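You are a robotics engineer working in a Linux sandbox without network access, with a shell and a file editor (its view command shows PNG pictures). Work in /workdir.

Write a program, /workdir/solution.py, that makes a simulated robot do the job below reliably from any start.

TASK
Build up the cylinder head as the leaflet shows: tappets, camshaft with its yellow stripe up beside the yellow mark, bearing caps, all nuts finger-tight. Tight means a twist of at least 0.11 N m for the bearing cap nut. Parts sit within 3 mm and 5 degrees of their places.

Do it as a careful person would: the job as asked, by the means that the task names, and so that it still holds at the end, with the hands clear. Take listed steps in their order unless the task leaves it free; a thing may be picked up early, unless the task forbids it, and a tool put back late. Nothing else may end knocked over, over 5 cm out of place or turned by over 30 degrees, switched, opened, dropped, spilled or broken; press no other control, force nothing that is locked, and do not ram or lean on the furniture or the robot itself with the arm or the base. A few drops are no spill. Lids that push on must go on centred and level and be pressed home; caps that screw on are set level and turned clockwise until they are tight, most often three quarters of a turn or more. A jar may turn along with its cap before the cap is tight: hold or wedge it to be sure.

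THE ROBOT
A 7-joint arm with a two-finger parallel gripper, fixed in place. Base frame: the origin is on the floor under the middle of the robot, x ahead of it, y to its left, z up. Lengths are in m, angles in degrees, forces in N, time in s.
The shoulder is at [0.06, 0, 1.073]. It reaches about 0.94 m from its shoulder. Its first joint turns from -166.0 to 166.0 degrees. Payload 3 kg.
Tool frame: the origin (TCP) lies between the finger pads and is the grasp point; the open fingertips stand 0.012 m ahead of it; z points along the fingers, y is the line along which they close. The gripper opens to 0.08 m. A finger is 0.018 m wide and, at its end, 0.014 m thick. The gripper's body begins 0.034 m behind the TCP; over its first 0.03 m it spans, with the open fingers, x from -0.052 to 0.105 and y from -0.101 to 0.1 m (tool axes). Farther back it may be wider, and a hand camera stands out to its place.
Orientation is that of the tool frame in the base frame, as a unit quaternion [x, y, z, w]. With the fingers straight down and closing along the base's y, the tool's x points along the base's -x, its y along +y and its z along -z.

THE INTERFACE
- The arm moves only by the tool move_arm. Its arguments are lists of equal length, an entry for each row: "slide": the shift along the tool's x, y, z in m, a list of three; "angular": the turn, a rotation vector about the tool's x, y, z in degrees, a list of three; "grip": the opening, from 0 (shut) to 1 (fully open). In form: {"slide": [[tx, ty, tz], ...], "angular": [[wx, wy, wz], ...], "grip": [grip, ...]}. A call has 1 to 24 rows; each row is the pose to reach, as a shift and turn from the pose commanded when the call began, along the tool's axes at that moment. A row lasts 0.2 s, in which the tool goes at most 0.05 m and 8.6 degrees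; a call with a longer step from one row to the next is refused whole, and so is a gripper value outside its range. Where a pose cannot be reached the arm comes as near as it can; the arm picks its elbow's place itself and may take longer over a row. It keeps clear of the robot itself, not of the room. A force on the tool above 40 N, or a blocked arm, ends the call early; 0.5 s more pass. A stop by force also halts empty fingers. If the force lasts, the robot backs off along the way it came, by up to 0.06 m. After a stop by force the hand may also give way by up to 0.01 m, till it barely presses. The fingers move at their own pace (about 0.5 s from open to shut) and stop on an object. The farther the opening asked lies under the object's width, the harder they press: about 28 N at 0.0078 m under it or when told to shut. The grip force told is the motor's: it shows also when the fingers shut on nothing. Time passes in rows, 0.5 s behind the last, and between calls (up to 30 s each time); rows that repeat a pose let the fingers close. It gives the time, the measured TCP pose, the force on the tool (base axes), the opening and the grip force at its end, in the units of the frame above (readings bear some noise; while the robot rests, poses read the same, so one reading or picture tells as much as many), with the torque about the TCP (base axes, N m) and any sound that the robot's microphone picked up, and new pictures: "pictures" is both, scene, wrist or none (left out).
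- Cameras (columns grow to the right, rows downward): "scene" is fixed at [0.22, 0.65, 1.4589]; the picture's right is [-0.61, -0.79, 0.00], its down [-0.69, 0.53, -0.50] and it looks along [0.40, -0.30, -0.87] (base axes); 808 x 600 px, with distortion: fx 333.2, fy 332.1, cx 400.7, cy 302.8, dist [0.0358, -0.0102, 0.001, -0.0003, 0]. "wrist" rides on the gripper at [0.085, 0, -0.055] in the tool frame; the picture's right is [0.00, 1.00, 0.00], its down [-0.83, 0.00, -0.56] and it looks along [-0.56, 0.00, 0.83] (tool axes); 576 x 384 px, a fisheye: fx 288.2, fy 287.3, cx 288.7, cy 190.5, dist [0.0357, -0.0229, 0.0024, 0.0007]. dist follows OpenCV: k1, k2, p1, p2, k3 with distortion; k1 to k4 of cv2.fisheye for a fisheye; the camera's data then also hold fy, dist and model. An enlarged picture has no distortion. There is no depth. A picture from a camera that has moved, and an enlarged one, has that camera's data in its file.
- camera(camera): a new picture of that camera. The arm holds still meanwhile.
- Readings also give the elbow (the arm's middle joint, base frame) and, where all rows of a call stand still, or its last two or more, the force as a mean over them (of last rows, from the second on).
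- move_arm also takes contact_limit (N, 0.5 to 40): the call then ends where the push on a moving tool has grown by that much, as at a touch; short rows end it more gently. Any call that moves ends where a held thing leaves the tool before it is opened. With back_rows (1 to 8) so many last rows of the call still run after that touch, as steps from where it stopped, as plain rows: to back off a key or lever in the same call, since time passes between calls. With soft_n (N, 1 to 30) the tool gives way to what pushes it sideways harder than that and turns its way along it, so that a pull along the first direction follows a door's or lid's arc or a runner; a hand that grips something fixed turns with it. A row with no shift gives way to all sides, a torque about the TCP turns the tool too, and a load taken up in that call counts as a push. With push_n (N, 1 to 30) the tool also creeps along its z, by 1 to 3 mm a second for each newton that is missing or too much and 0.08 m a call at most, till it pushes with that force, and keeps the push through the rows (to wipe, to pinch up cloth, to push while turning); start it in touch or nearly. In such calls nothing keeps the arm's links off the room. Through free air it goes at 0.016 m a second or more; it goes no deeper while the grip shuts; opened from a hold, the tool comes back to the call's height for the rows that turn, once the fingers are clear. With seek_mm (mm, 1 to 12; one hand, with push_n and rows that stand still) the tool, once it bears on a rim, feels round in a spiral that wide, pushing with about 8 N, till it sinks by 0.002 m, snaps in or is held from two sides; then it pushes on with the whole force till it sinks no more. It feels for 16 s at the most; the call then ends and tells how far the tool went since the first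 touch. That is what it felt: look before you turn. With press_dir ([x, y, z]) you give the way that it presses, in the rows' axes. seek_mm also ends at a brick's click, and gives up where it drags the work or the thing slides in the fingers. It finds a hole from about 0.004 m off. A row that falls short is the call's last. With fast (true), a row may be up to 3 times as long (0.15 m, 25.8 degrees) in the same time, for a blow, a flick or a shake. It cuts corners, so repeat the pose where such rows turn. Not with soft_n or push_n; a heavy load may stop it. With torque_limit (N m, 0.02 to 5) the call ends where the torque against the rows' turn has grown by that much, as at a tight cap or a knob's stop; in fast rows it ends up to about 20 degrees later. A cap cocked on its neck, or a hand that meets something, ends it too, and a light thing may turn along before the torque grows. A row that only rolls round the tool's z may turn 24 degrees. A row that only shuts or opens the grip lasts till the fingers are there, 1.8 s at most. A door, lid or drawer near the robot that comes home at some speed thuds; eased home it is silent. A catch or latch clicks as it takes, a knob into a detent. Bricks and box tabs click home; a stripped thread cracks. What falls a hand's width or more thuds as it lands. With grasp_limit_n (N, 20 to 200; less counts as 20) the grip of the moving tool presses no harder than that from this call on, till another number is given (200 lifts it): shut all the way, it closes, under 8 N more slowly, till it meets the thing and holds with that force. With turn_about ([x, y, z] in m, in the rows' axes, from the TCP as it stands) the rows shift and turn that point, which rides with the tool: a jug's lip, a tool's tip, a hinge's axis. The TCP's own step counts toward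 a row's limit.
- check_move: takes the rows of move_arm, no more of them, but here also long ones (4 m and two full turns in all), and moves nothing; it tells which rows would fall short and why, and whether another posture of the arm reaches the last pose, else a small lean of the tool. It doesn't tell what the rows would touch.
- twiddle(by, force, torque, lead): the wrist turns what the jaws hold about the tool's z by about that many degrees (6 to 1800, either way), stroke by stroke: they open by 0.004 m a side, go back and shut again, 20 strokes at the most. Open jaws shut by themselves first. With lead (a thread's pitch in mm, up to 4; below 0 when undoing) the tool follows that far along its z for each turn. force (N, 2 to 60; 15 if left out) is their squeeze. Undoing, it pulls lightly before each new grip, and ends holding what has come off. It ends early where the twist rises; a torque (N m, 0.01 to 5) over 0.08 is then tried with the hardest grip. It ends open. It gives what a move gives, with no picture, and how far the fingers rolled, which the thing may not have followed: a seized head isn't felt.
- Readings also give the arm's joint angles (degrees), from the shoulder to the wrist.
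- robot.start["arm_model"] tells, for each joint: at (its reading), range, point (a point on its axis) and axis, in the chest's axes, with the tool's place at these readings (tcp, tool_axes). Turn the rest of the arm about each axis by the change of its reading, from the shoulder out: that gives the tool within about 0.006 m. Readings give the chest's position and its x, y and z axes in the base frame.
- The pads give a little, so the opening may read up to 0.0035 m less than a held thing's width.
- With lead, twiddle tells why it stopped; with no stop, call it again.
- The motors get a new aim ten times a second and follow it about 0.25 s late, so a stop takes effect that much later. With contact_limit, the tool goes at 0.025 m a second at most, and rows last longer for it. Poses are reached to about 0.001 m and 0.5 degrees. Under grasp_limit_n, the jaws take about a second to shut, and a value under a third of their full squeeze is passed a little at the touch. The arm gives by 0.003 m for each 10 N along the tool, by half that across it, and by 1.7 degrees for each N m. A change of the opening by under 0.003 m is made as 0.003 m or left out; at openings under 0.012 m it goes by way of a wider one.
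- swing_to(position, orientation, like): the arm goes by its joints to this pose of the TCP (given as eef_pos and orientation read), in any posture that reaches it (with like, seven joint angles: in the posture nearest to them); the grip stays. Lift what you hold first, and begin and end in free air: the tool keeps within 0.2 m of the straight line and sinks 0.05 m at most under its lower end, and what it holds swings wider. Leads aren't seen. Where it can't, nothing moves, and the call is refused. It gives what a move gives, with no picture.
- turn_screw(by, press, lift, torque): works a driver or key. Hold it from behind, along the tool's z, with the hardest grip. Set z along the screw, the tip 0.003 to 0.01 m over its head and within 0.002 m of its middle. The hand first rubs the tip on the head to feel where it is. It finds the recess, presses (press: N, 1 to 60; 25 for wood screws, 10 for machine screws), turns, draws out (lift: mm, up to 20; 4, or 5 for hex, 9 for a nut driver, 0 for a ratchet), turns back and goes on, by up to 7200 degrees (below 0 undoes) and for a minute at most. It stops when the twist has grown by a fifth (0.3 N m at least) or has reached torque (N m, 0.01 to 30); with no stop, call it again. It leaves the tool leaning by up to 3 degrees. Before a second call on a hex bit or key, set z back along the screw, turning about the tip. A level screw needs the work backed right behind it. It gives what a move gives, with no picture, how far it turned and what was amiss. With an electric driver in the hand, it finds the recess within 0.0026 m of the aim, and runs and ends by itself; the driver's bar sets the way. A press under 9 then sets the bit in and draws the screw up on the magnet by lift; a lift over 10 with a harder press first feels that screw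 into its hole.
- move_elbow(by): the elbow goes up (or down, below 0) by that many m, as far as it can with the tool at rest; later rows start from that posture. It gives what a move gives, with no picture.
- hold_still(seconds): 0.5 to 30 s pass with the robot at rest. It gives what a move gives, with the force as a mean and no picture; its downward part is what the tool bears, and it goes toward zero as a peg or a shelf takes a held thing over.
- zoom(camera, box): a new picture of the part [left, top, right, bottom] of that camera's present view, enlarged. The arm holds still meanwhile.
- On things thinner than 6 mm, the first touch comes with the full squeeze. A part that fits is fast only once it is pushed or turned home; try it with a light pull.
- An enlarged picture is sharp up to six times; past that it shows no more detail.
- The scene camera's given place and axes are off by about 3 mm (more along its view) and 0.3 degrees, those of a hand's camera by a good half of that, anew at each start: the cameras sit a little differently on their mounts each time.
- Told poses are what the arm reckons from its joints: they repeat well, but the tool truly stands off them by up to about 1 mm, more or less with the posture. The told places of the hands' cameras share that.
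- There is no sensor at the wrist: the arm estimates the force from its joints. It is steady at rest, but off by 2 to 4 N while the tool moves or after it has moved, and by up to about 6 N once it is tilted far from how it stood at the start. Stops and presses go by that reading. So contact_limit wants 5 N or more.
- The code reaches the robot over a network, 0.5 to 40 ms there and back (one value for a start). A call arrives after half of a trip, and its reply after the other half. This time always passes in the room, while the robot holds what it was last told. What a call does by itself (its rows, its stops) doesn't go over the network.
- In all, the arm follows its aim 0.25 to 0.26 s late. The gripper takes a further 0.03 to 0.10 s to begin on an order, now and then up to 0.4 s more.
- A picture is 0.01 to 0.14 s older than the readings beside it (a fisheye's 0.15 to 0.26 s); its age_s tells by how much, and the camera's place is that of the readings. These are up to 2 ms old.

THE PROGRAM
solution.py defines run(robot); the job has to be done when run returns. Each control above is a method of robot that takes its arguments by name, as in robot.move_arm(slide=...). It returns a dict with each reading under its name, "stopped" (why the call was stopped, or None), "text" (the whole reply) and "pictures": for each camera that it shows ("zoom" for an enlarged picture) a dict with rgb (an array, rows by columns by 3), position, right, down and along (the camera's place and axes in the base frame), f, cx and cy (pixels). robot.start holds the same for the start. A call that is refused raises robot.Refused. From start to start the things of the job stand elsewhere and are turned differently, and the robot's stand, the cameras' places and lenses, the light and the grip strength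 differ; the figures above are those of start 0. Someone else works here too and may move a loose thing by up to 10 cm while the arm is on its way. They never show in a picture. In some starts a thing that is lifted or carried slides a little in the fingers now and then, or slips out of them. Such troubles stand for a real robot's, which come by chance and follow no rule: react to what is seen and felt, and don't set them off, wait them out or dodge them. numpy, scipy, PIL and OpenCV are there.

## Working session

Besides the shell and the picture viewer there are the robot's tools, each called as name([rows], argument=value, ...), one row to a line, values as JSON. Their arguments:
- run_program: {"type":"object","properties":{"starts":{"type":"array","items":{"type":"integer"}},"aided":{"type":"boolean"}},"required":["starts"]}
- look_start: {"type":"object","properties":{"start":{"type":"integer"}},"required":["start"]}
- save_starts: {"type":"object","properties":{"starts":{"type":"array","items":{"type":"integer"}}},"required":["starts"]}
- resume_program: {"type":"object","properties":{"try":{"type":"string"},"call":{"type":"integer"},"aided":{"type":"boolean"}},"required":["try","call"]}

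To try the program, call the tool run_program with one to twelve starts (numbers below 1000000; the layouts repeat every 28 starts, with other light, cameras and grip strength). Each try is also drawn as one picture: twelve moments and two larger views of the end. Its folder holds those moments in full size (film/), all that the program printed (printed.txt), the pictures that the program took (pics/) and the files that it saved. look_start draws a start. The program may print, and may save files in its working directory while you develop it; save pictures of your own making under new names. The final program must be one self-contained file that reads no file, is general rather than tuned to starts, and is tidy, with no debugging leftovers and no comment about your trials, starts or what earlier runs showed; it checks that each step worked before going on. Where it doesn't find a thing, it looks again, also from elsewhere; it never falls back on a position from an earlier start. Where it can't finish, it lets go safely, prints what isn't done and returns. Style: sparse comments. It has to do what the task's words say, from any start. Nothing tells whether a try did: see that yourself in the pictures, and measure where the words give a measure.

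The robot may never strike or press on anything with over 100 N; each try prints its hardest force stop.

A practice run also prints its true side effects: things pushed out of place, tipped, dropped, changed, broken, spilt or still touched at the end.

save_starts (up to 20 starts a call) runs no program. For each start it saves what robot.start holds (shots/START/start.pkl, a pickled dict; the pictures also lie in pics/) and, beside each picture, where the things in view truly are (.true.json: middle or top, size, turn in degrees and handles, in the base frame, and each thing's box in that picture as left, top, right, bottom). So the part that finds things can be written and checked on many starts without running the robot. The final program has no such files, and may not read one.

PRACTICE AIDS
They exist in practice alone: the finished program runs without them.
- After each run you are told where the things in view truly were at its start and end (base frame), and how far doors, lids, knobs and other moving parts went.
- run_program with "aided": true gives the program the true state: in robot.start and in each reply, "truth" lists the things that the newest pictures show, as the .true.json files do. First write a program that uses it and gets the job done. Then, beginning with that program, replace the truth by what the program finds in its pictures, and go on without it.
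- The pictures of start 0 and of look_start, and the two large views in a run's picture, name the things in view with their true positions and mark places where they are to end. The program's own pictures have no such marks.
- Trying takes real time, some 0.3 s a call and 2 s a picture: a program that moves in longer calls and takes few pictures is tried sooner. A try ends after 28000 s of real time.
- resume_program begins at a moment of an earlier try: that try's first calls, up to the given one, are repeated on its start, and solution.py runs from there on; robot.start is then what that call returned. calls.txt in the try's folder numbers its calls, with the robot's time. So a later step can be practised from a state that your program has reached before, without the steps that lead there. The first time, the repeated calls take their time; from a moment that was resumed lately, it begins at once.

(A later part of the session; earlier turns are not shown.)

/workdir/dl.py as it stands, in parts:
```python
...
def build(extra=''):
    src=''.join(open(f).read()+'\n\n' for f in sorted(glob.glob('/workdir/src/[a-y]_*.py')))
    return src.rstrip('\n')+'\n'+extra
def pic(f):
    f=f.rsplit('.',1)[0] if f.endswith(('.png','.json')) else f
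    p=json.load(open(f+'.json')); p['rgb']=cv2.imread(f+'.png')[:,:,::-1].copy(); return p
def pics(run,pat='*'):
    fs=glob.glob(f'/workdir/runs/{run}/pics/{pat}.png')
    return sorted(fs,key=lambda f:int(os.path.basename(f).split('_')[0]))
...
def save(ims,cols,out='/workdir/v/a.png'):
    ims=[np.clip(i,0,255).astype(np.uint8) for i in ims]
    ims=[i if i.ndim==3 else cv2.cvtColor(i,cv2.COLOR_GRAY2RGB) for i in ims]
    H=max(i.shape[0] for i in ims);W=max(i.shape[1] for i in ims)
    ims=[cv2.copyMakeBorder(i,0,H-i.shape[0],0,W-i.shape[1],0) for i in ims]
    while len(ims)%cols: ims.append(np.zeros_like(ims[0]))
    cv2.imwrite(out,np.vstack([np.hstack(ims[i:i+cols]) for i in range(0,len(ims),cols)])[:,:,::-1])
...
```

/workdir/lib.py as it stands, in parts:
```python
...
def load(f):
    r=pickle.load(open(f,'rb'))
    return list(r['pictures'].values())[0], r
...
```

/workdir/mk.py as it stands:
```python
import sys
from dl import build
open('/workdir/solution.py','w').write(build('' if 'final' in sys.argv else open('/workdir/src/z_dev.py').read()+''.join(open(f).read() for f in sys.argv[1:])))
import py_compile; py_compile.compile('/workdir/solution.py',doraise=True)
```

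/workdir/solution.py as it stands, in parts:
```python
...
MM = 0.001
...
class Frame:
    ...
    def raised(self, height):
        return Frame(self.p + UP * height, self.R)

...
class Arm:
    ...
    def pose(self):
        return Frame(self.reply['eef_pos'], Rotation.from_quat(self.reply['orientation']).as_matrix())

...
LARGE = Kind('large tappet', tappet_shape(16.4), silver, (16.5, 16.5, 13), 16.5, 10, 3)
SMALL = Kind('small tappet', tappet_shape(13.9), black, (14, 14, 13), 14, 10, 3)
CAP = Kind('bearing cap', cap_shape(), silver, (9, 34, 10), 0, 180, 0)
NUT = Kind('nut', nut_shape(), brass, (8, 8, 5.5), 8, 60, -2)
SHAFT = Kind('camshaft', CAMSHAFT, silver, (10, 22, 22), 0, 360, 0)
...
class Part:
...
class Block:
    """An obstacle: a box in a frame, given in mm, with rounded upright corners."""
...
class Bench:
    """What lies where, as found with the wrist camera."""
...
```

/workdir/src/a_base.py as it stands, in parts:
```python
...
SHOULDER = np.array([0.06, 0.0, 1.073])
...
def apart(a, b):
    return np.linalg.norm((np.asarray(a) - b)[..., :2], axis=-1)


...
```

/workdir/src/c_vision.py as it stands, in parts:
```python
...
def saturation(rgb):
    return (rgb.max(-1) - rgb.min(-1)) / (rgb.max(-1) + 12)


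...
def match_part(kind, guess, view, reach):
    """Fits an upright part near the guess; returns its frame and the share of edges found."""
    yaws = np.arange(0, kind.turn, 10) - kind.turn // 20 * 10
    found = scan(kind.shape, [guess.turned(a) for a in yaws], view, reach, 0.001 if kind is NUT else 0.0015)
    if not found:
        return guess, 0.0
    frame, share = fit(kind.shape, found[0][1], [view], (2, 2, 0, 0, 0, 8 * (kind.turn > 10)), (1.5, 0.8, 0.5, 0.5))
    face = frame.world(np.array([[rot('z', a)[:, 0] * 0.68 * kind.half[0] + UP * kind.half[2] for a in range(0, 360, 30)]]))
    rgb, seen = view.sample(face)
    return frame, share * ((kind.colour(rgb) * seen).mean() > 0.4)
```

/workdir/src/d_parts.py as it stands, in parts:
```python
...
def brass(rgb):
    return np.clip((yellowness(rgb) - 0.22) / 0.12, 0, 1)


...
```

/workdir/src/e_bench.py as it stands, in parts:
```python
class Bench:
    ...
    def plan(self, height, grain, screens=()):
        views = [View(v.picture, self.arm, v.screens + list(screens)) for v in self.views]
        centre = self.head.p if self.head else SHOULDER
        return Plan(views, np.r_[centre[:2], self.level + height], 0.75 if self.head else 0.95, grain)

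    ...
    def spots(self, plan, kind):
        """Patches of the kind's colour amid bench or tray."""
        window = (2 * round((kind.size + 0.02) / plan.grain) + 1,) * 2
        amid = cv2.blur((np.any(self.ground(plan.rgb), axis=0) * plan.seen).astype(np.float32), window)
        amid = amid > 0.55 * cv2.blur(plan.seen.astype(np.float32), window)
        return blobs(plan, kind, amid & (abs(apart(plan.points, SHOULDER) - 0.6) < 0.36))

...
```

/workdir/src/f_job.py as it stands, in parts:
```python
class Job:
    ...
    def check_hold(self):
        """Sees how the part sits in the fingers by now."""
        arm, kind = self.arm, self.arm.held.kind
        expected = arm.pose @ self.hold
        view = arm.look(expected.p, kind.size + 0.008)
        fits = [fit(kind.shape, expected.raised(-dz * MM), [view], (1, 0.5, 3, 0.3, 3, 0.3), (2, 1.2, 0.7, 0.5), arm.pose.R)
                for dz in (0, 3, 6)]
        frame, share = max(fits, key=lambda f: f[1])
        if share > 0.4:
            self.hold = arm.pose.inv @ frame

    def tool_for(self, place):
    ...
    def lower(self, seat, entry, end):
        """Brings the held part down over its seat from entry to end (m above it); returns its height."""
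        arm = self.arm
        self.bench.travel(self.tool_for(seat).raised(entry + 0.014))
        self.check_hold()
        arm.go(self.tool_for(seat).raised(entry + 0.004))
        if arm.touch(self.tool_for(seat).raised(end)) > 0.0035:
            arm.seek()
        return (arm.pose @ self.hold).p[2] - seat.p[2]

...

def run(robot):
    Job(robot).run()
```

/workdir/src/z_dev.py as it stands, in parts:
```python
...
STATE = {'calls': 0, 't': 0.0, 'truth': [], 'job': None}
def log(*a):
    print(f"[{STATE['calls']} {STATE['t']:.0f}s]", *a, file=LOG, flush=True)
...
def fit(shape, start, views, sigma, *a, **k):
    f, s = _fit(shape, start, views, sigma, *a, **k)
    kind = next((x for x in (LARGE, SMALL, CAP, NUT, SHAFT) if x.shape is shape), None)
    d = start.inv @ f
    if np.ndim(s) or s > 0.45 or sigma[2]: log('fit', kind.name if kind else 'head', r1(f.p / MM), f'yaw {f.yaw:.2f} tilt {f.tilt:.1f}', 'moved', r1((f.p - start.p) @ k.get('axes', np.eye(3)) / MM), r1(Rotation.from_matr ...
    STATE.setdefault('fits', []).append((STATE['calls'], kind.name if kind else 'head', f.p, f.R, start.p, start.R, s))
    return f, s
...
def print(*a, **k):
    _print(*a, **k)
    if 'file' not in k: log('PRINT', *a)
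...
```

```bash
cd /workdir && ls runs/018_start6/pics/*.png | head -40 | tr '\n' ' '; python3 -c "
from dl import *
fs=pics('018_start6')
sel=[f for f in fs if os.path.basename(f)[:3] in ('035','038','041','045','068','074','077','084','091')]
print(sel)
save([pic(f)['rgb'] for f in sel],3)
"; sed -n 1,12p runs/018_start6/calls.txt | cut -c1-200; grep -n "zoom" runs/018_start6/calls.txt | head -30 | cut -c1-150
```

```text
runs/018_start6/pics/000_scene.png runs/018_start6/pics/000_wrist.png runs/018_start6/pics/001_wrist.png runs/018_start6/pics/005_wrist.png runs/018_start6/pics/007_wrist.png runs/018_start6/pics/010_wrist.png runs/018_start6/pics/012_wrist.png runs/018_start6/pics/015_wrist.png runs/018_start6/pics/017_wrist.png runs/018_start6/pics/021_zoom.png runs/018_start6/pics/023_zoom.png runs/018_start6/pics/026_zoom.png runs/018_start6/pics/028_zoom.png runs/018_start6/pics/031_zoom.png runs/018_start6/pics/035_zoom.png runs/018_start6/pics/038_zoom.png runs/018_start6/pics/041_zoom.png runs/018_start6/pics/045_zoom.png runs/018_start6/pics/052_zoom.png runs/018_start6/pics/058_zoom.png runs/018_start6/pics/061_zoom.png runs/018_start6/pics/068_zoom.png runs/018_start6/pics/074_zoom.png runs/018_start6/pics/077_zoom.png runs/018_start6/pics/084_zoom.png runs/018_start6/pics/091_zoom.png runs/018_start6/pics/098_zoom.png runs/018_start6/pics/103_zoom.png runs/018_start6/pics/107_zoom.png runs/018_start6/pics/109_zoom.png runs/018_start6/pics/112_zoom.png runs/018_start6/pics/114_wrist.png runs/018_start6/pics/117_wrist.png runs/018_start6/pics/119_wrist.png runs/018_start6/pics/121_wrist.png runs/018_start6/pics/123_wrist.png runs/018_start6/pics/126_wrist.png runs/018_start6/pics/128_zoom.png runs/018_start6/pics/133_zoom.png runs/018_start6/pics/137_zoom.png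 ['/workdir/runs/018_start6/pics/035_zoom.png', '/workdir/runs/018_start6/pics/038_zoom.png', '/workdir/runs/018_start6/pics/041_zoom.png', '/workdir/runs/018_start6/pics/045_zoom.png', '/workdir/runs/018_start6/pics/068_zoom.png', '/workdir/runs/018_start6/pics/074_zoom.png', '/workdir/runs/018_start6/pics/077_zoom.png', '/workdir/runs/018_start6/pics/084_zoom.png', '/workdir/runs/018_start6/pics/091_zoom.png']
1 0.0 s camera
2 5.3 s move_arm
3 6.6 s move_arm
4 6.7 s camera
5 9.6 s move_arm
6 9.6 s camera
7 12.5 s move_arm
8 12.5 s camera
9 15.4 s move_arm
10 15.4 s camera
11 18.3 s move_arm
12 18.3 s camera
17:17 28.6 s zoom
19:19 32.3 s zoom
21:21 35.8 s zoom
23:23 39.3 s zoom
25:25 42.9 s zoom
28:28 55.0 s zoom
30:30 66.1 s zoom
32:32 72.7 s zoom
35:35 80.9 s zoom
41:41 90.1 s zoom
46:46 95.5 s zoom
48:48 98.8 s zoom
54:54 108.6 s zoom
59:59 113.6 s zoom
61:61 117.3 s zoom
67:67 127.1 s zoom
73:73 136.5 s zoom
79:79 146.9 s zoom
84:84 152.0 s zoom
87:87 157.1 s zoom
89:89 162.8 s zoom
91:91 166.5 s zoom
105:105 195.1 s zoom
109:109 203.7 s zoom
113:113 209.8 s zoom
128:128 240.0 s zoom
130:130 243.8 s zoom
132:132 251.1 s zoom
134:134 255.4 s zoom
136:136 261.5 s zoom
```

View /workdir/v/a.png

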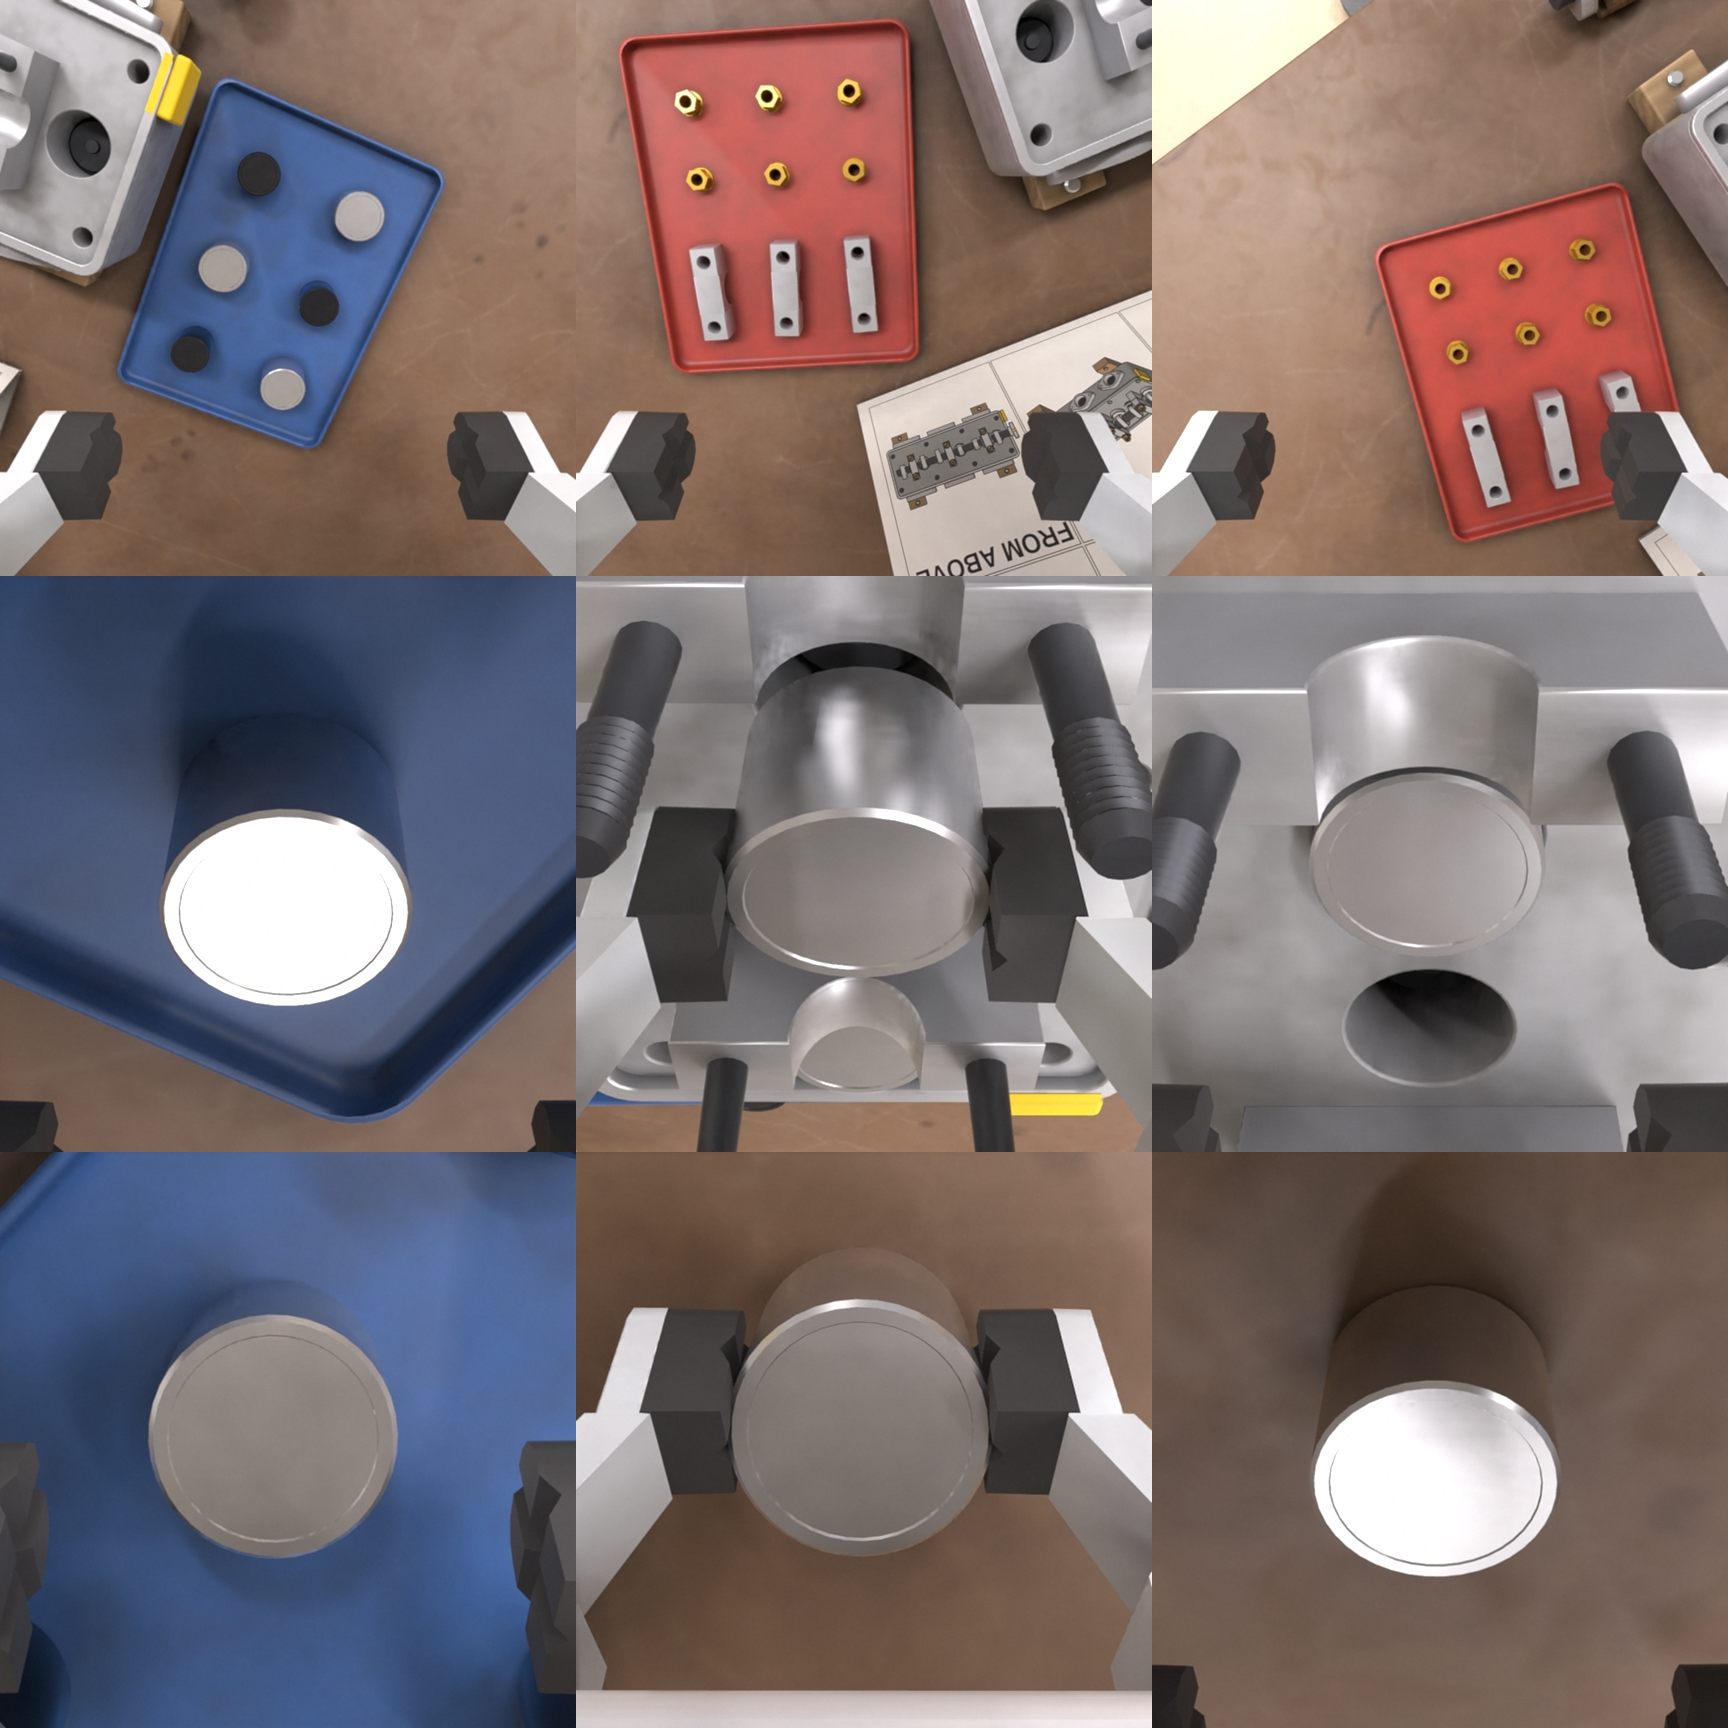

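```bash
cd /workdir && python3 -c "
from dl import *
fs=pics('018_start6')
sel=[f for f in fs if os.path.basename(f)[:3] in ('052','058','098','103','107','109')]
save([pic(f)['rgb'] for f in sel],3)
"; grep -n "STOP" runs/018_start6/log.txt | head -3 | cut -c1-700; sed -n 1,30p runs/018_start6/log.txt | cut -c1-220
```

```text
123:[69 130s]   mv 4 {'contact_limit': 5} [0.1272, 0.491, 0.7624] F [0.8, -2.3, 4.6] Mz 0.3 w 0.0319 34.6 j7 3.5 elb 1.26 STOP stopped in row 4: the force on the tool changed by as much as was asked; the commanded pose now lies on the row's line, as far along as the tool got ["stopped in row 4: the force on the tool changed by as much as was asked; the commanded pose now lies on the row's line, as far along as the tool got"]
139:[81 149s]   mv 4 {'contact_limit': 6.0} [0.4964, 0.3276, 0.8493] F [0.0, -2.7, 1.1] Mz 0.14 w 0.0319 34.8 j7 -85.5 elb 1.33 STOP stopped in row 4: the force on the tool changed by as much as was asked; the commanded pose now lies on the row's line, as far along as the tool got ["stopped in row 4: the force on the tool changed by as much as was asked; the commanded pose now lies on the row's line, as far along as the tool got"]
[1 0s]    camera
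[2 5s]   mv 24  [0.0524, 0.5955, 1.0767] F [0.3, -2.0, -0.3] Mz 0.23 w 0.08 0.0 j7 -66.6 elb 1.37  
[3 7s]   mv 4  [0.0281, 0.5999, 1.0779] F [0.7, -3.1, 0.5] Mz 0.25 w 0.08 0.1 j7 -70.7 elb 1.37  
[4 7s]    camera
[5 10s]   mv 12  [0.3037, 0.5495, 1.0784] F [-0.2, -1.2, 1.1] Mz 0.28 w 0.08 0.0 j7 -72.0 elb 1.37  
[6 10s]    camera
[7 12s]   mv 12  [0.5264, 0.3791, 1.0786] F [-1.1, -0.1, 0.1] Mz 0.18 w 0.08 0.1 j7 -73.7 elb 1.37  
[8 12s]    camera
[9 15s]   mv 12  [0.6478, 0.1254, 1.0792] F [1.0, -2.1, -1.1] Mz -0.05 w 0.08 0.0 j7 -75.4 elb 1.37  
[10 15s]    camera
[11 18s]   mv 12  [0.6403, -0.1544, 1.0786] F [1.3, -0.8, 2.7] Mz 0.04 w 0.08 0.1 j7 -76.6 elb 1.37  
[12 18s]    camera
[13 21s]   mv 12  [0.5076, -0.4017, 1.0786] F [1.4, -1.6, 1.4] Mz -0.06 w 0.08 0.1 j7 -78.7 elb 1.37  
[14 21s]    camera
[15 28s]   mv 24  [0.4675, 0.3931, 1.0492] F [-1.8, -2.8, 2.7] Mz -0.15 w 0.08 0.1 j7 -0.2 elb 1.33  
[16 29s]   mv 3  [0.4679, 0.3927, 1.0323] F [-1.5, -0.7, 2.6] Mz 0.12 w 0.08 0.1 j7 -0.3 elb 1.33  
[17 29s]    zoom
[17 29s] fit head [446.8, 375.6, 818.5] yaw -45.03 tilt 0.0 moved [0.8, -0.4, -0.0] [0.0, 0.0, -0.0] share 0.95 
[17 29s] fit head [446.8, 375.6, 818.4] yaw -45.03 tilt 0.0 moved [0.8, -0.4, 5.9] [0.0, 0.0, -0.0] share 0.94 
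[17 29s] fit head [446.7, 375.5, 818.3] yaw 134.99 tilt 0.0 moved [0.7, -0.5, -0.2] [0.0, 0.0, -0.0] share 0.38 
[17 29s] fit head [446.8, 375.6, 818.4] yaw -45.02 tilt 0.0 moved [0.8, -0.4, -6.1] [0.0, 0.0, -0.0] share 0.95 
[18 32s]   mv 13  [0.4324, 0.3857, 0.9165] F [-1.3, -2.9, -1.0] Mz 0.03 w 0.08 0.1 j7 80.1 elb 1.37  
[19 32s]    zoom
[20 36s]   mv 15  [0.4707, 0.4074, 0.9242] F [-1.9, -3.4, -0.5] Mz -0.06 w 0.08 0.0 j7 -5.9 elb 1.28  
[21 36s]    zoom
[22 39s]   mv 15  [0.4621, 0.3659, 0.9161] F [-0.8, -1.2, 0.7] Mz 0.08 w 0.08 0.1 j7 -98.3 elb 1.37  
[23 39s]    zoom
[24 43s]   mv 14  [0.4274, 0.3494, 0.9277] F [1.3, -0.2, -1.5] Mz 0.14 w 0.08 0.0 j7 -201.6 elb 1.38  
[25 43s]    zoom
[25 43s] fit head [445.5, 376.5, 823.5] yaw -44.88 tilt 0.0 moved [-1.3, 1.0, 5.1] [0.0, 0.0, 0.1] share ([1.17, -0.97, -4.92], [-0.21, 0.06, -0.15]) 
```

View /workdir/v/a.png

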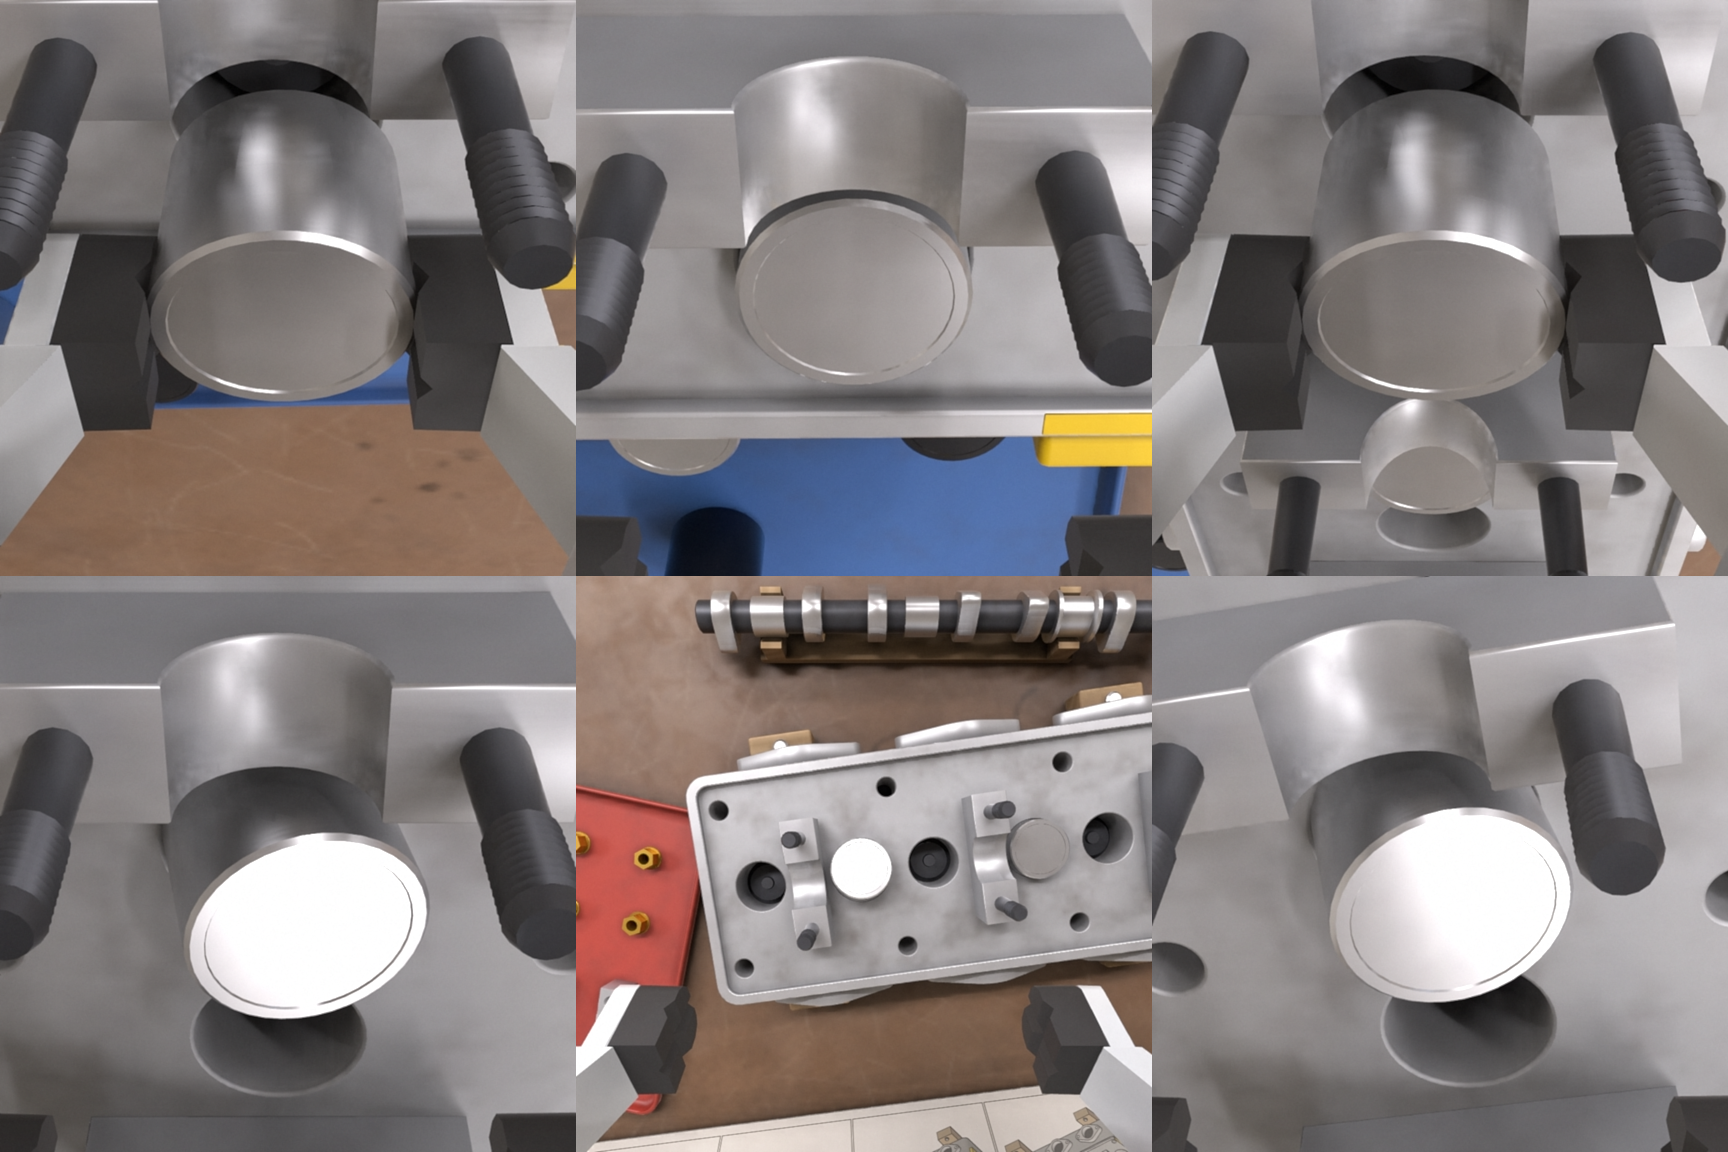

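```bash
cd /workdir && python3 - <<'E'
import re
p='src/f_job.py'; s=open(p).read()
s=s.replace("""        fits = [fit(kind.shape, expected.raised(-dz * MM), [view], (1, 0.5, 3, 0.3, 3, 0.3), (2, 1.2, 0.7, 0.5), arm.pose.R)
                for dz in (0, 3, 6)]
        frame, share = max(fits, key=lambda f: f[1])
        if share > 0.4:
            self.hold = arm.pose.inv @ frame
""","""        fits = [fit(kind.shape, expected.raised(-dz * MM), [view], (1, 1, 3, 0, 2, 0), (2, 1.2, 0.7, 0.5), arm.pose.R)
                for dz in (0, 3, 6)]
        frame, share = max(fits, key=lambda f: f[1])
        if share > 0.4:
            self.hold = arm.pose.inv @ frame
            self.hold.p[1] = 0
""")
s=s.replace("raised(end)) > 0.0035:","raised(end)) > 0.0015 and arm.reply['stopped']:")
open(p,'w').write(s)
p='src/z_dev.py'; s=open(p).read()
s=s.replace("def run(robot):\n    t0","""RESUME = None
KINDS = {k.name: k for k in (LARGE, SMALL, CAP, NUT, SHAFT)}
def fr(f): return (f.p, f.R)
def snapshot(j):
    b, a = j.bench, j.arm
    return dict(step=STATE.get('step', 0), mount=a.mount, white=a.white, aim=fr(a.aim), opening=a.opening, head=fr(b.head), level=b.level, tint=b.tint, bare=b.bare,
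                fixed=[(fr(x.frame), x.half, x.corner) for x in b.fixed], loose=[(p.kind.name, fr(p.frame)) for p in b.loose], fitted=[(p.kind.name, fr(p.frame)) for p in b.fitted])
def restore(j, d):
    b, a = j.bench, j.arm
    a.mount, a.white, a.aim, a.opening = d['mount'], d['white'], Frame(*d['aim']), d['opening']
    b.head, b.level, b.tint, b.bare = Frame(*d['head']), d['level'], d['tint'], d['bare']
    for f, h, c in d['fixed']:
        x = Block(b.head, (0, 0, 0), (1, 1, 1)); x.frame, x.half, x.corner = Frame(*f), h, c; b.fixed.append(x)
    b.loose = [Part(KINDS[k], Frame(*f)) for k, f in d['loose']]; b.fitted = [Part(KINDS[k], Frame(*f)) for k, f in d['fitted']]
    STATE['skip'] = d['step']
_insist = Job.insist
def _ins(self, name, *a):
    step = STATE.get('step', 0)
    if step >= STATE.get('skip', 0):
        n = STATE['calls'] + (RESUME[1] if RESUME else 0)
        log('STEP', step, name, a[1:] and [getattr(x, 'name', x) for x in a[1:]], 'call', n)
        pickle.dump(snapshot(self), open(f'ckpt_{n}.pkl', 'wb'))
        _insist(self, name, *a)
    STATE['step'] = step + 1
Job.insist = _ins
def run(robot):
    if RESUME:
        Bench.find_head = lambda self: None
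        Bench.survey = lambda self: restore(STATE['job'], pickle.load(open(f'/workdir/runs/{RESUME[0]}/ckpt_{RESUME[1]}.pkl', 'rb')))
    t0""")
open(p,'w').write(s)
open('mk.py','w').write('''import sys
from dl import build
a=sys.argv[1:]
extra=''
if 'final' not in a:
    extra=open('/workdir/src/z_dev.py').read()
    if a and a[0][0].isdigit():
        extra+=f"RESUME = ({a[0]!r}, {a[1]})\\n"; a=a[2:]
    extra+=''.join(open(f).read() for f in a)
open('/workdir/solution.py','w').write(build(extra))
import py_compile; py_compile.compile('/workdir/solution.py',doraise=True)
''')
E
python3 mk.py
```

```text
(no output)
```

run_program(starts=[6], aided=true)

```text
start 6: the program ran to its end; ended at 472 s after 225 calls; force stops 0; side effects: none; picture: runs/019_start6/film.png
truly, at the start (base frame, m): large silver tappet middle [0.224, 0.563, 0.757], turned -43.0 degrees; small black tappet middle [0.276, 0.514, 0.757], turned -43.0 degrees; large silver tappet middle [0.323, 0.563, 0.757], turned -43.0 degrees; small black tappet middle [0.27, 0.613, 0.757], turned -43.0 degrees; large silver tappet middle [0.317, 0.662, 0.757], turned -43.0 degrees; small black tappet middle [0.369, 0.613, 0.757], turned -43.0 degrees; camshaft middle [0.332, 0.27, 0.769], turned -53.0 degrees; bearing cap middle [0.707, 0.252, 0.754], turned -63.0 degrees; bearing cap middle [0.73, 0.203, 0.754], turned -68.0 degrees; bearing cap middle [0.753, 0.154, 0.754], turned -64.0 degrees; bearing cap nut middle [0.635, 0.219, 0.749], turned -65.0 degrees; bearing cap nut middle [0.59, 0.198, 0.749], turned -56.0 degrees; bearing cap nut middle [0.658, 0.17, 0.749], turned -48.0 degrees; bearing cap nut middle [0.612, 0.149, 0.749], turned -39.0 degrees;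 bearing cap nut middle [0.68, 0.121, 0.749], turned -31.0 degrees; bearing cap nut middle [0.635, 0.1, 0.749], turned -22.0 degrees
truly, at the end (base frame, m): large silver tappet middle [0.356, 0.467, 0.82], turned -68.0 degrees; small black tappet middle [0.276, 0.514, 0.757], turned -43.0 degrees; large silver tappet middle [0.497, 0.326, 0.82], turned -69.0 degrees; small black tappet middle [0.27, 0.613, 0.757], turned -43.0 degrees; large silver tappet middle [0.426, 0.397, 0.82], turned -78.0 degrees; small black tappet middle [0.369, 0.613, 0.757], turned -43.0 degrees; camshaft middle [0.332, 0.27, 0.769], turned -53.0 degrees; bearing cap middle [0.707, 0.252, 0.754], turned -63.0 degrees; bearing cap middle [0.73, 0.203, 0.754], turned -68.0 degrees; bearing cap middle [0.753, 0.154, 0.754], turned -64.0 degrees; bearing cap nut middle [0.635, 0.219, 0.749], turned -65.0 degrees; bearing cap nut middle [0.59, 0.198, 0.749], turned -56.0 degrees; bearing cap nut middle [0.658, 0.17, 0.749], turned -48.0 degrees; bearing cap nut middle [0.612, 0.149, 0.749], turned -39.0 degrees; bearing cap nut middle [0.68, 0.121, 0.749], turned -31.0 degrees; bearing cap nut middle [0.635, 0.1, 0.749], turned -22.0 degrees
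small tappet: no small tappet could be taken
small tappet: no small tappet could be taken
small tappet: no small tappet could be taken
small tappet: no small tappet could be taken
small tappet: no small tappet could be taken
Traceback (most recent call last):
  File "solution.py", line 1285, in run
    _run(Spy(robot))
    ~~~~^^^^^^^^^^^^
  File "solution.py", line 1202, in run
    Job(robot).run()
    ~~~~~~~~~~~~~~^^
  File "solution.py", line 1191, in run
    self.insist(kind.name, self.fit_tappet, kind, x)
    ~~~~~~~~~~~^^^^^^^^^^^^^^^^^^^^^^^^^^^^^^^^^^^^^
  File "solution.py", line 1276, in _ins
    _insist(self, name, *a)
    ~~~~~~~^^^^^^^^^^^^^^^^
  File "solution.py", line 1171, in insist
    raise Unfinished(f'{name} failed repeatedly')
<run_path>.Unfinished: small tappet failed repeatedly

real 320 cpu 58 loose 13 fitted 3
```

```bash
cd /workdir && grep -n "STEP" runs/019_start6/log.txt; awk '/STEP 3/{f=1} f' runs/019_start6/log.txt | head -30 | cut -c1-200; python3 -c "
import pickle,glob,numpy as np
for f in sorted(glob.glob('runs/019_start6/ckpt*'))[:1]:
    d=pickle.load(open(f,'rb')); print(f,[(k,np.round(x[0],3).tolist()) for k,x in d['loose']])
"; sed -n 31,60p runs/019_start6/log.txt | cut -c1-200
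```

```text
76:[38 94s] STEP 0 large tappet ['large tappet', -129] call 38
98:[52 116s] STEP 1 large tappet ['large tappet', -29] call 52
119:[65 134s] STEP 2 large tappet ['large tappet', 71] call 65
156:[90 173s] STEP 3 small tappet ['small tappet', -71] call 90
[90 173s] STEP 3 small tappet ['small tappet', -71] call 90
[91 177s]   mv 18  [0.2683, 0.6136, 0.8168] F [-0.5, -2.5, 2.1] Mz 0.13 w 0.0449 0.0 j7 -65.0 elb 1.24  
[92 177s]    zoom
[92 177s] fit small tappet [268.3, 613.3, 755.9] yaw 0.00 tilt 0.0 moved [0.9, -0.6, 0.0] [0.0, 0.0, 0.0] share 0.72 err [-1.7, 0.3, -1.1] yaw 3.0 true tilt 0
[93 181s]   mv 18  [0.2632, 0.5957, 0.9883] F [-1.1, -2.3, 0.9] Mz -0.06 w 0.0449 0.0 j7 9.5 elb 1.29  
[94 181s]    zoom
[94 181s] fit small tappet [368.1, 614.3, 755.9] yaw 0.00 tilt 0.0 moved [0.1, 0.4, 0.0] [0.0, 0.0, 0.0] share 0.78 err [-0.9, 1.3, -1.1] yaw 3.0 true tilt 0
[94 181s] fit small tappet [269.0, 613.7, 755.9] yaw 0.00 tilt 0.0 moved [-0.0, -0.2, 0.0] [0.0, 0.0, 0.0] share 0.87 err [-1.0, 0.7, -1.1] yaw 3.0 true tilt 0
[94 181s] fit small tappet [275.1, 514.9, 755.9] yaw 0.00 tilt 0.0 moved [0.2, 0.0, 0.0] [0.0, 0.0, 0.0] share 0.85 err [-0.9, 0.9, -1.1] yaw 3.0 true tilt 0
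[94 181s] fit small tappet [302.4, 460.3, 755.9] yaw 0.00 tilt 0.0 moved [0.4, 0.9, 0.0] [0.0, 0.0, 0.0] share 0.57 err [26.4, -53.7, -1.1] yaw 3.0 true tilt 0
[95 186s]   mv 18  [0.2689, 0.6138, 0.8158] F [1.7, -2.4, 1.8] Mz 0.07 w 0.0449 0.1 j7 -65.1 elb 1.25  
[96 186s]    zoom
[96 186s] fit small tappet [268.3, 613.3, 755.9] yaw 0.00 tilt 0.0 moved [0.8, -0.4, 0.0] [0.0, 0.0, 0.0] share 0.72 err [-1.7, 0.3, -1.1] yaw 3.0 true tilt 0
[97 191s]   mv 18  [0.2637, 0.5958, 0.9883] F [0.3, -2.1, 0.4] Mz -0.06 w 0.0449 0.0 j7 9.2 elb 1.29  
[98 191s]    zoom
[98 191s] fit small tappet [367.7, 614.4, 755.9] yaw 0.00 tilt 0.0 moved [-0.3, -0.7, 0.0] [0.0, 0.0, 0.0] share 0.77 err [-1.3, 1.4, -1.1] yaw 3.0 true tilt 0
[98 191s] fit small tappet [268.7, 613.8, 755.9] yaw 0.00 tilt 0.0 moved [-0.3, 0.2, 0.0] [0.0, 0.0, 0.0] share 0.88 err [-1.3, 0.8, -1.1] yaw 3.0 true tilt 0
[98 191s] fit small tappet [274.9, 515.0, 755.9] yaw 0.00 tilt 0.0 moved [-0.0, 0.3, 0.0] [0.0, 0.0, 0.0] share 0.88 err [-1.1, 1.0, -1.1] yaw 3.0 true tilt 0
[98 191s] fit small tappet [301.9, 460.5, 755.9] yaw 0.00 tilt 0.0 moved [-0.0, -0.1, 0.0] [0.0, 0.0, 0.0] share 0.55 err [25.9, -53.5, -1.1] yaw 3.0 true tilt 0
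[99 196s]   mv 18  [0.2687, 0.6141, 0.8158] F [0.4, -2.6, 1.7] Mz 0.02 w 0.0449 0.0 j7 -65.4 elb 1.25  
[100 196s]    zoom
[100 196s] fit small tappet [268.6, 613.1, 755.9] yaw 0.00 tilt 0.0 moved [-0.1, 0.8, 0.0] [0.0, 0.0, 0.0] share 0.75 err [-1.4, 0.1, -1.1] yaw 3.0 true tilt 0
[101 200s]   mv 18  [0.2626, 0.5956, 0.9876] F [-0.3, -2.0, 1.1] Mz -0.06 w 0.0449 0.1 j7 9.3 elb 1.29  
[102 200s]    zoom
[102 200s] fit small tappet [367.7, 614.3, 755.9] yaw 0.00 tilt 0.0 moved [-0.0, 0.4, 0.0] [0.0, 0.0, 0.0] share 0.8 err [-1.3, 1.3, -1.1] yaw 3.0 true tilt 0
[102 200s] fit small tappet [268.7, 613.7, 755.9] yaw 0.00 tilt 0.0 moved [-0.0, -0.1, 0.0] [0.0, 0.0, 0.0] share 0.87 err [-1.3, 0.7, -1.1] yaw 3.0 true tilt 0
[102 200s] fit small tappet [274.9, 514.9, 755.9] yaw 0.00 tilt 0.0 moved [0.2, 0.0, 0.0] [0.0, 0.0, 0.0] share 0.87 err [-1.1, 0.9, -1.1] yaw 3.0 true tilt 0
[102 200s] fit small tappet [301.8, 459.9, 755.9] yaw 0.00 tilt 0.0 moved [0.1, 0.6, 0.0] [0.0, 0.0, 0.0] share 0.6 err [25.8, -54.1, -1.1] yaw 3.0 true tilt 0
[103 205s]   mv 18  [0.2688, 0.6135, 0.8155] F [1.1, -2.9, 3.3] Mz -0.03 w 0.0449 0.1 j7 -65.6 elb 1.25  
[104 205s]    zoom
runs/019_start6/ckpt_38.pkl [('camshaft', [0.341, 0.256, 0.768]), ('small tappet', [0.275, 0.515, 0.756]), ('small tappet', [0.269, 0.614, 0.756]), ('large tappet', [0.315, 0.663, 0.756]), ('small tappet', [0.368, 0.614, 0.756]), ('large tappet', [0.222, 0.564, 0.756]), ('large tappet', [0.321, 0.564, 0.756]), ('bearing cap', [0.707, 0.253, 0.753]), ('bearing cap', [0.752, 0.155, 0.753]), ('bearing cap', [0.729, 0.204, 0.753]), ('nut', [0.656, 0.17, 0.748]), ('nut', [0.634, 0.22, 0.748]), ('nut', [0.611, 0.149, 0.748]), ('nut', [0.679, 0.121, 0.748]), ('nut', [0.588, 0.198, 0.748]), ('nut', [0.634, 0.1, 0.748])]
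[25 43s] fit head [445.6, 376.4, 823.4] yaw -44.88 tilt 0.0 moved [0.1, -0.1, 0.0] [0.0, 0.0, 0.0] share 0.8 
[26 53s]   mv 24  [0.2816, 0.5799, 0.9879] F [-1.2, -3.0, 3.0] Mz 0.04 w 0.08 0.1 j7 9.8 elb 1.3  
[27 54s]   mv 1  [0.2817, 0.5799, 0.988] F [-1.1, -2.9, 3.0] Mz 0.03 w 0.08 0.0 j7 9.8 elb 1.3  
[28 54s]    zoom
[28 54s] fit large tappet [321.5, 564.5, 755.9] yaw 0.00 tilt 0.0 moved [0.0, -0.3, 0.0] [0.0, 0.0, 0.0] share 0.7 err [-1.5, 1.5, -1.1] yaw 3.0 true tilt 0
[28 54s] fit large tappet [315.4, 663.3, 755.9] yaw 0.00 tilt 0.0 moved [-0.1, -0.4, 0.0] [0.0, 0.0, 0.0] share 0.8 err [-1.6, 1.3, -1.1] yaw 3.0 true tilt 0
[28 54s] fit large tappet [222.3, 564.0, 755.9] yaw 0.00 tilt 0.0 moved [1.3, -0.7, 0.0] [0.0, 0.0, 0.0] share 0.75 err [-1.7, 1.0, -1.1] yaw 3.0 true tilt 0
[28 54s] fit large tappet [434.5, 502.1, 751.9] yaw 0.00 tilt 0.0 moved [-0.9, -1.1, 0.0] [0.0, 0.0, 0.0] share 0.54 err [111.5, -60.9, -5.1] yaw 3.0 true tilt 0
[28 54s] fit large tappet [295.9, 413.5, 751.9] yaw 0.00 tilt 0.0 moved [-0.1, 1.8, 0.0] [0.0, 0.0, 0.0] share 0.72 err [-27.1, -149.5, -5.1] yaw 3.0 true tilt 0
[28 54s] fit small tappet [368.1, 614.3, 755.9] yaw 0.00 tilt 0.0 moved [0.1, 0.0, 0.0] [0.0, 0.0, 0.0] share 0.78 err [-0.9, 1.3, -1.1] yaw 3.0 true tilt 0
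[28 54s] fit small tappet [269.0, 613.9, 755.9] yaw 0.00 tilt 0.0 moved [0.0, -0.4, 0.0] [0.0, 0.0, 0.0] share 0.86 err [-1.0, 0.9, -1.1] yaw 3.0 true tilt 0
[28 54s] fit small tappet [275.0, 514.9, 755.9] yaw 0.00 tilt 0.0 moved [0.0, -0.3, 0.0] [0.0, 0.0, 0.0] share 0.9 err [-1.0, 0.9, -1.1] yaw 3.0 true tilt 0
[28 54s] fit bearing cap [438.4, 509.9, 748.9] yaw 56.38 tilt 0.0 moved [-1.5, -0.8, 0.0] [0.0, 0.0, -3.6] share 0.62 err [-268.6, 257.9, -5.1] yaw -60.6 true tilt 0
[28 54s] fit bearing cap [314.0, 409.3, 748.9] yaw 63.44 tilt 0.0 moved [0.0, 0.6, 0.0] [0.0, 0.0, 3.4] share 0.58 err [-393.0, 157.3, -5.1] yaw -53.6 true tilt 0
[29 65s]   mv 24  [0.5403, -0.1194, 0.9879] F [-2.4, -1.9, 1.9] Mz -0.19 w 0.08 0.0 j7 -0.4 elb 1.37  
[30 71s]   mv 24  [-0.0076, -0.3573, 0.9875] F [1.4, -1.3, -0.1] Mz -0.02 w 0.08 0.0 j7 6.8 elb 1.39  
[31 74s]   mv 17  [-0.1921, -0.1382, 0.9874] F [2.5, -2.6, 1.1] Mz 0.27 w 0.08 0.2 j7 23.1 elb 1.36  
[32 74s]    zoom
[33 81s]   mv 24  [0.1649, -0.4521, 0.9881] F [-1.0, -3.2, -0.1] Mz -0.16 w 0.08 0.0 j7 -3.7 elb 1.38  
[34 86s]   mv 24  [0.707, 0.007, 0.9884] F [-0.3, -2.4, 1.7] Mz -0.11 w 0.08 0.1 j7 0.0 elb 1.28  
[35 88s]   mv 8  [0.7162, 0.1984, 0.9889] F [-1.1, -3.0, 1.0] Mz -0.03 w 0.08 0.0 j7 1.6 elb 1.24  
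[36 88s]    zoom
[36 88s] fit large tappet [716.3, 197.1, 755.9] yaw 0.00 tilt 0.0 moved [0.7, -0.3, 0.0] [0.0, 0.0, 0.0] share 0.47 err [393.3, -365.9, -1.1] yaw 3.0 true tilt 0
[36 88s] fit bearing cap [706.7, 253.0, 752.9] yaw -62.41 tilt 0.0 moved [0.0, 0.1, 0.0] [0.0, 0.0, -2.4] share 0.75 err [-0.3, 1.0, -1.1] yaw 0.6 true tilt 0
[36 88s] fit bearing cap [752.4, 154.9, 752.9] yaw -64.26 tilt 0.0 moved [0.8, -0.5, 0.0] [0.0, 0.0, -4.3] share 0.71 err [-0.6, 0.9, -1.1] yaw -0.3 true tilt 0
[36 88s] fit bearing cap [729.5, 204.0, 752.9] yaw -68.03 tilt 0.0 moved [0.4, 0.6, 0.0] [0.0, 0.0, 2.0] share 0.87 err [-0.5, 1.0, -1.1] yaw -0.0 true tilt 0
[36 88s] fit nut [679.2, 120.9, 748.4] yaw 13.84 tilt 0.0 moved [-0.4, 0.6, 0.0] [0.0, 0.0, 3.8] share 0.65 err [-0.8, -0.1, -0.6] yaw 14.8 true tilt 0
[36 88s] fit nut [588.8, 198.0, 748.4] yaw -26.92 tilt 0.0 moved [-0.3, 0.6, 0.0] [0.0, 0.0, 3.1] share 0.72 err [-1.2, 0.0, -0.6] yaw -0.9 true tilt 0
[36 88s] fit nut [611.6, 149.0, 748.4] yaw -2.74 tilt 0.0 moved [0.5, 0.6, 0.0] [0.0, 0.0, -2.7] share 0.69 err [-0.4, 0.0, -0.6] yaw 6.3 true tilt 0
[36 88s] fit nut [656.7, 169.9, 748.4] yaw -9.85 tilt 0.0 moved [-0.5, 0.5, 0.0] [0.0, 0.0, 0.2] share 0.71 err [-1.3, -0.1, -0.6] yaw 8.2 true tilt 0
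```

```bash
cd /workdir && cat >> dl.py <<'E'
def callpics(run):
    """call number -> picture file"""
    cs=[l.split() for l in open(f'/workdir/runs/{run}/calls.txt')]
    out={}
    for name in ('zoom','wrist'):
        ns=[int(c[0]) for c in cs if c[-1]==('zoom' if name=='zoom' else 'camera')]
        fs=[f for f in pics(run,'*_'+name) if not os.path.basename(f).startswith('000_')]
        out.update(zip(ns[len(ns)-len(fs):],fs))
    return out
def show(run,calls,cols=3,size=None):
    m=callpics(run); ims=[]
    for c in calls:
        im=pic(m[c])['rgb']
        if size: im=cv2.resize(im,(size,round(size*im.shape[0]/im.shape[1])),interpolation=cv2.INTER_AREA)
        cv2.putText(im,str(c),(5,22),0,0.8,(0,255,0),2); ims.append(im)
    save(ims,cols)
E
cat > sh.py <<'E'
import sys
from dl import *
run=glob.glob(f'/workdir/runs/{sys.argv[1]}*')[0].split('/')[-1]
cs=[int(x) for x in sys.argv[2:]]
show(run,cs,min(len(cs),4),None if len(cs)<3 else 384)
E
python3 sh.py 019 92 94 32 28
```

```text
(no output)
```

View /workdir/v/a.png

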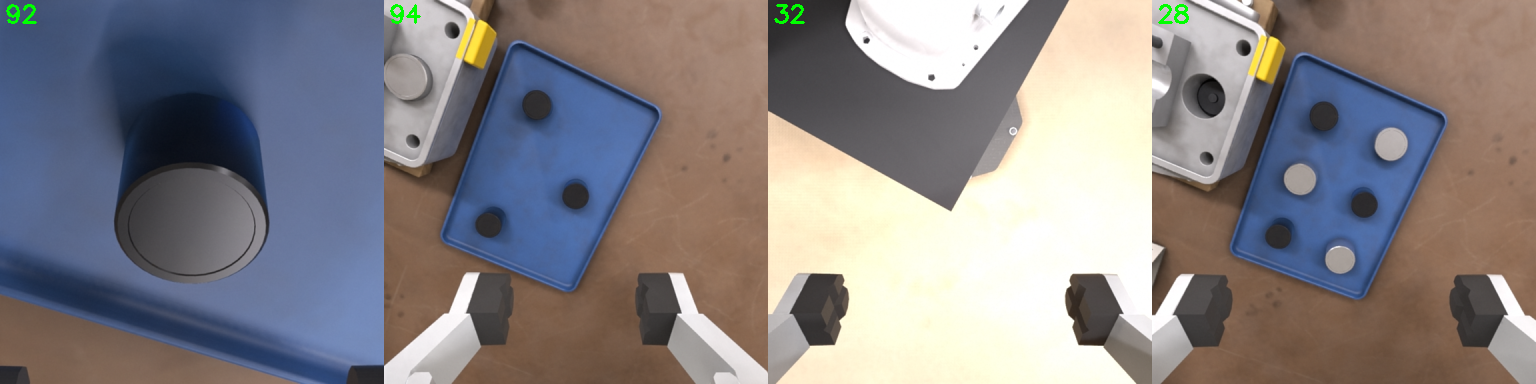

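```bash
cd /workdir && python3 - <<'E'
p='src/c_vision.py'; s=open(p).read()
s=s.replace("return frame, share * ((kind.colour(rgb) * seen).mean() > 0.4)","return frame, share * (((brass(rgb) if kind is NUT else saturation(rgb) < 0.3) * seen).mean() > 0.4)")
open(p,'w').write(s)
p='src/e_bench.py'; s=open(p).read()
s=s.replace("amid & (abs(apart(plan.points, SHOULDER) - 0.6) < 0.36))","amid & (abs(apart(plan.points, SHOULDER) - 0.62) < 0.34) & (apart(plan.points, self.head.p) < 0.55))")
open(p,'w').write(s)
E
python3 mk.py 019_start6 90
```

```text
(no output)
```

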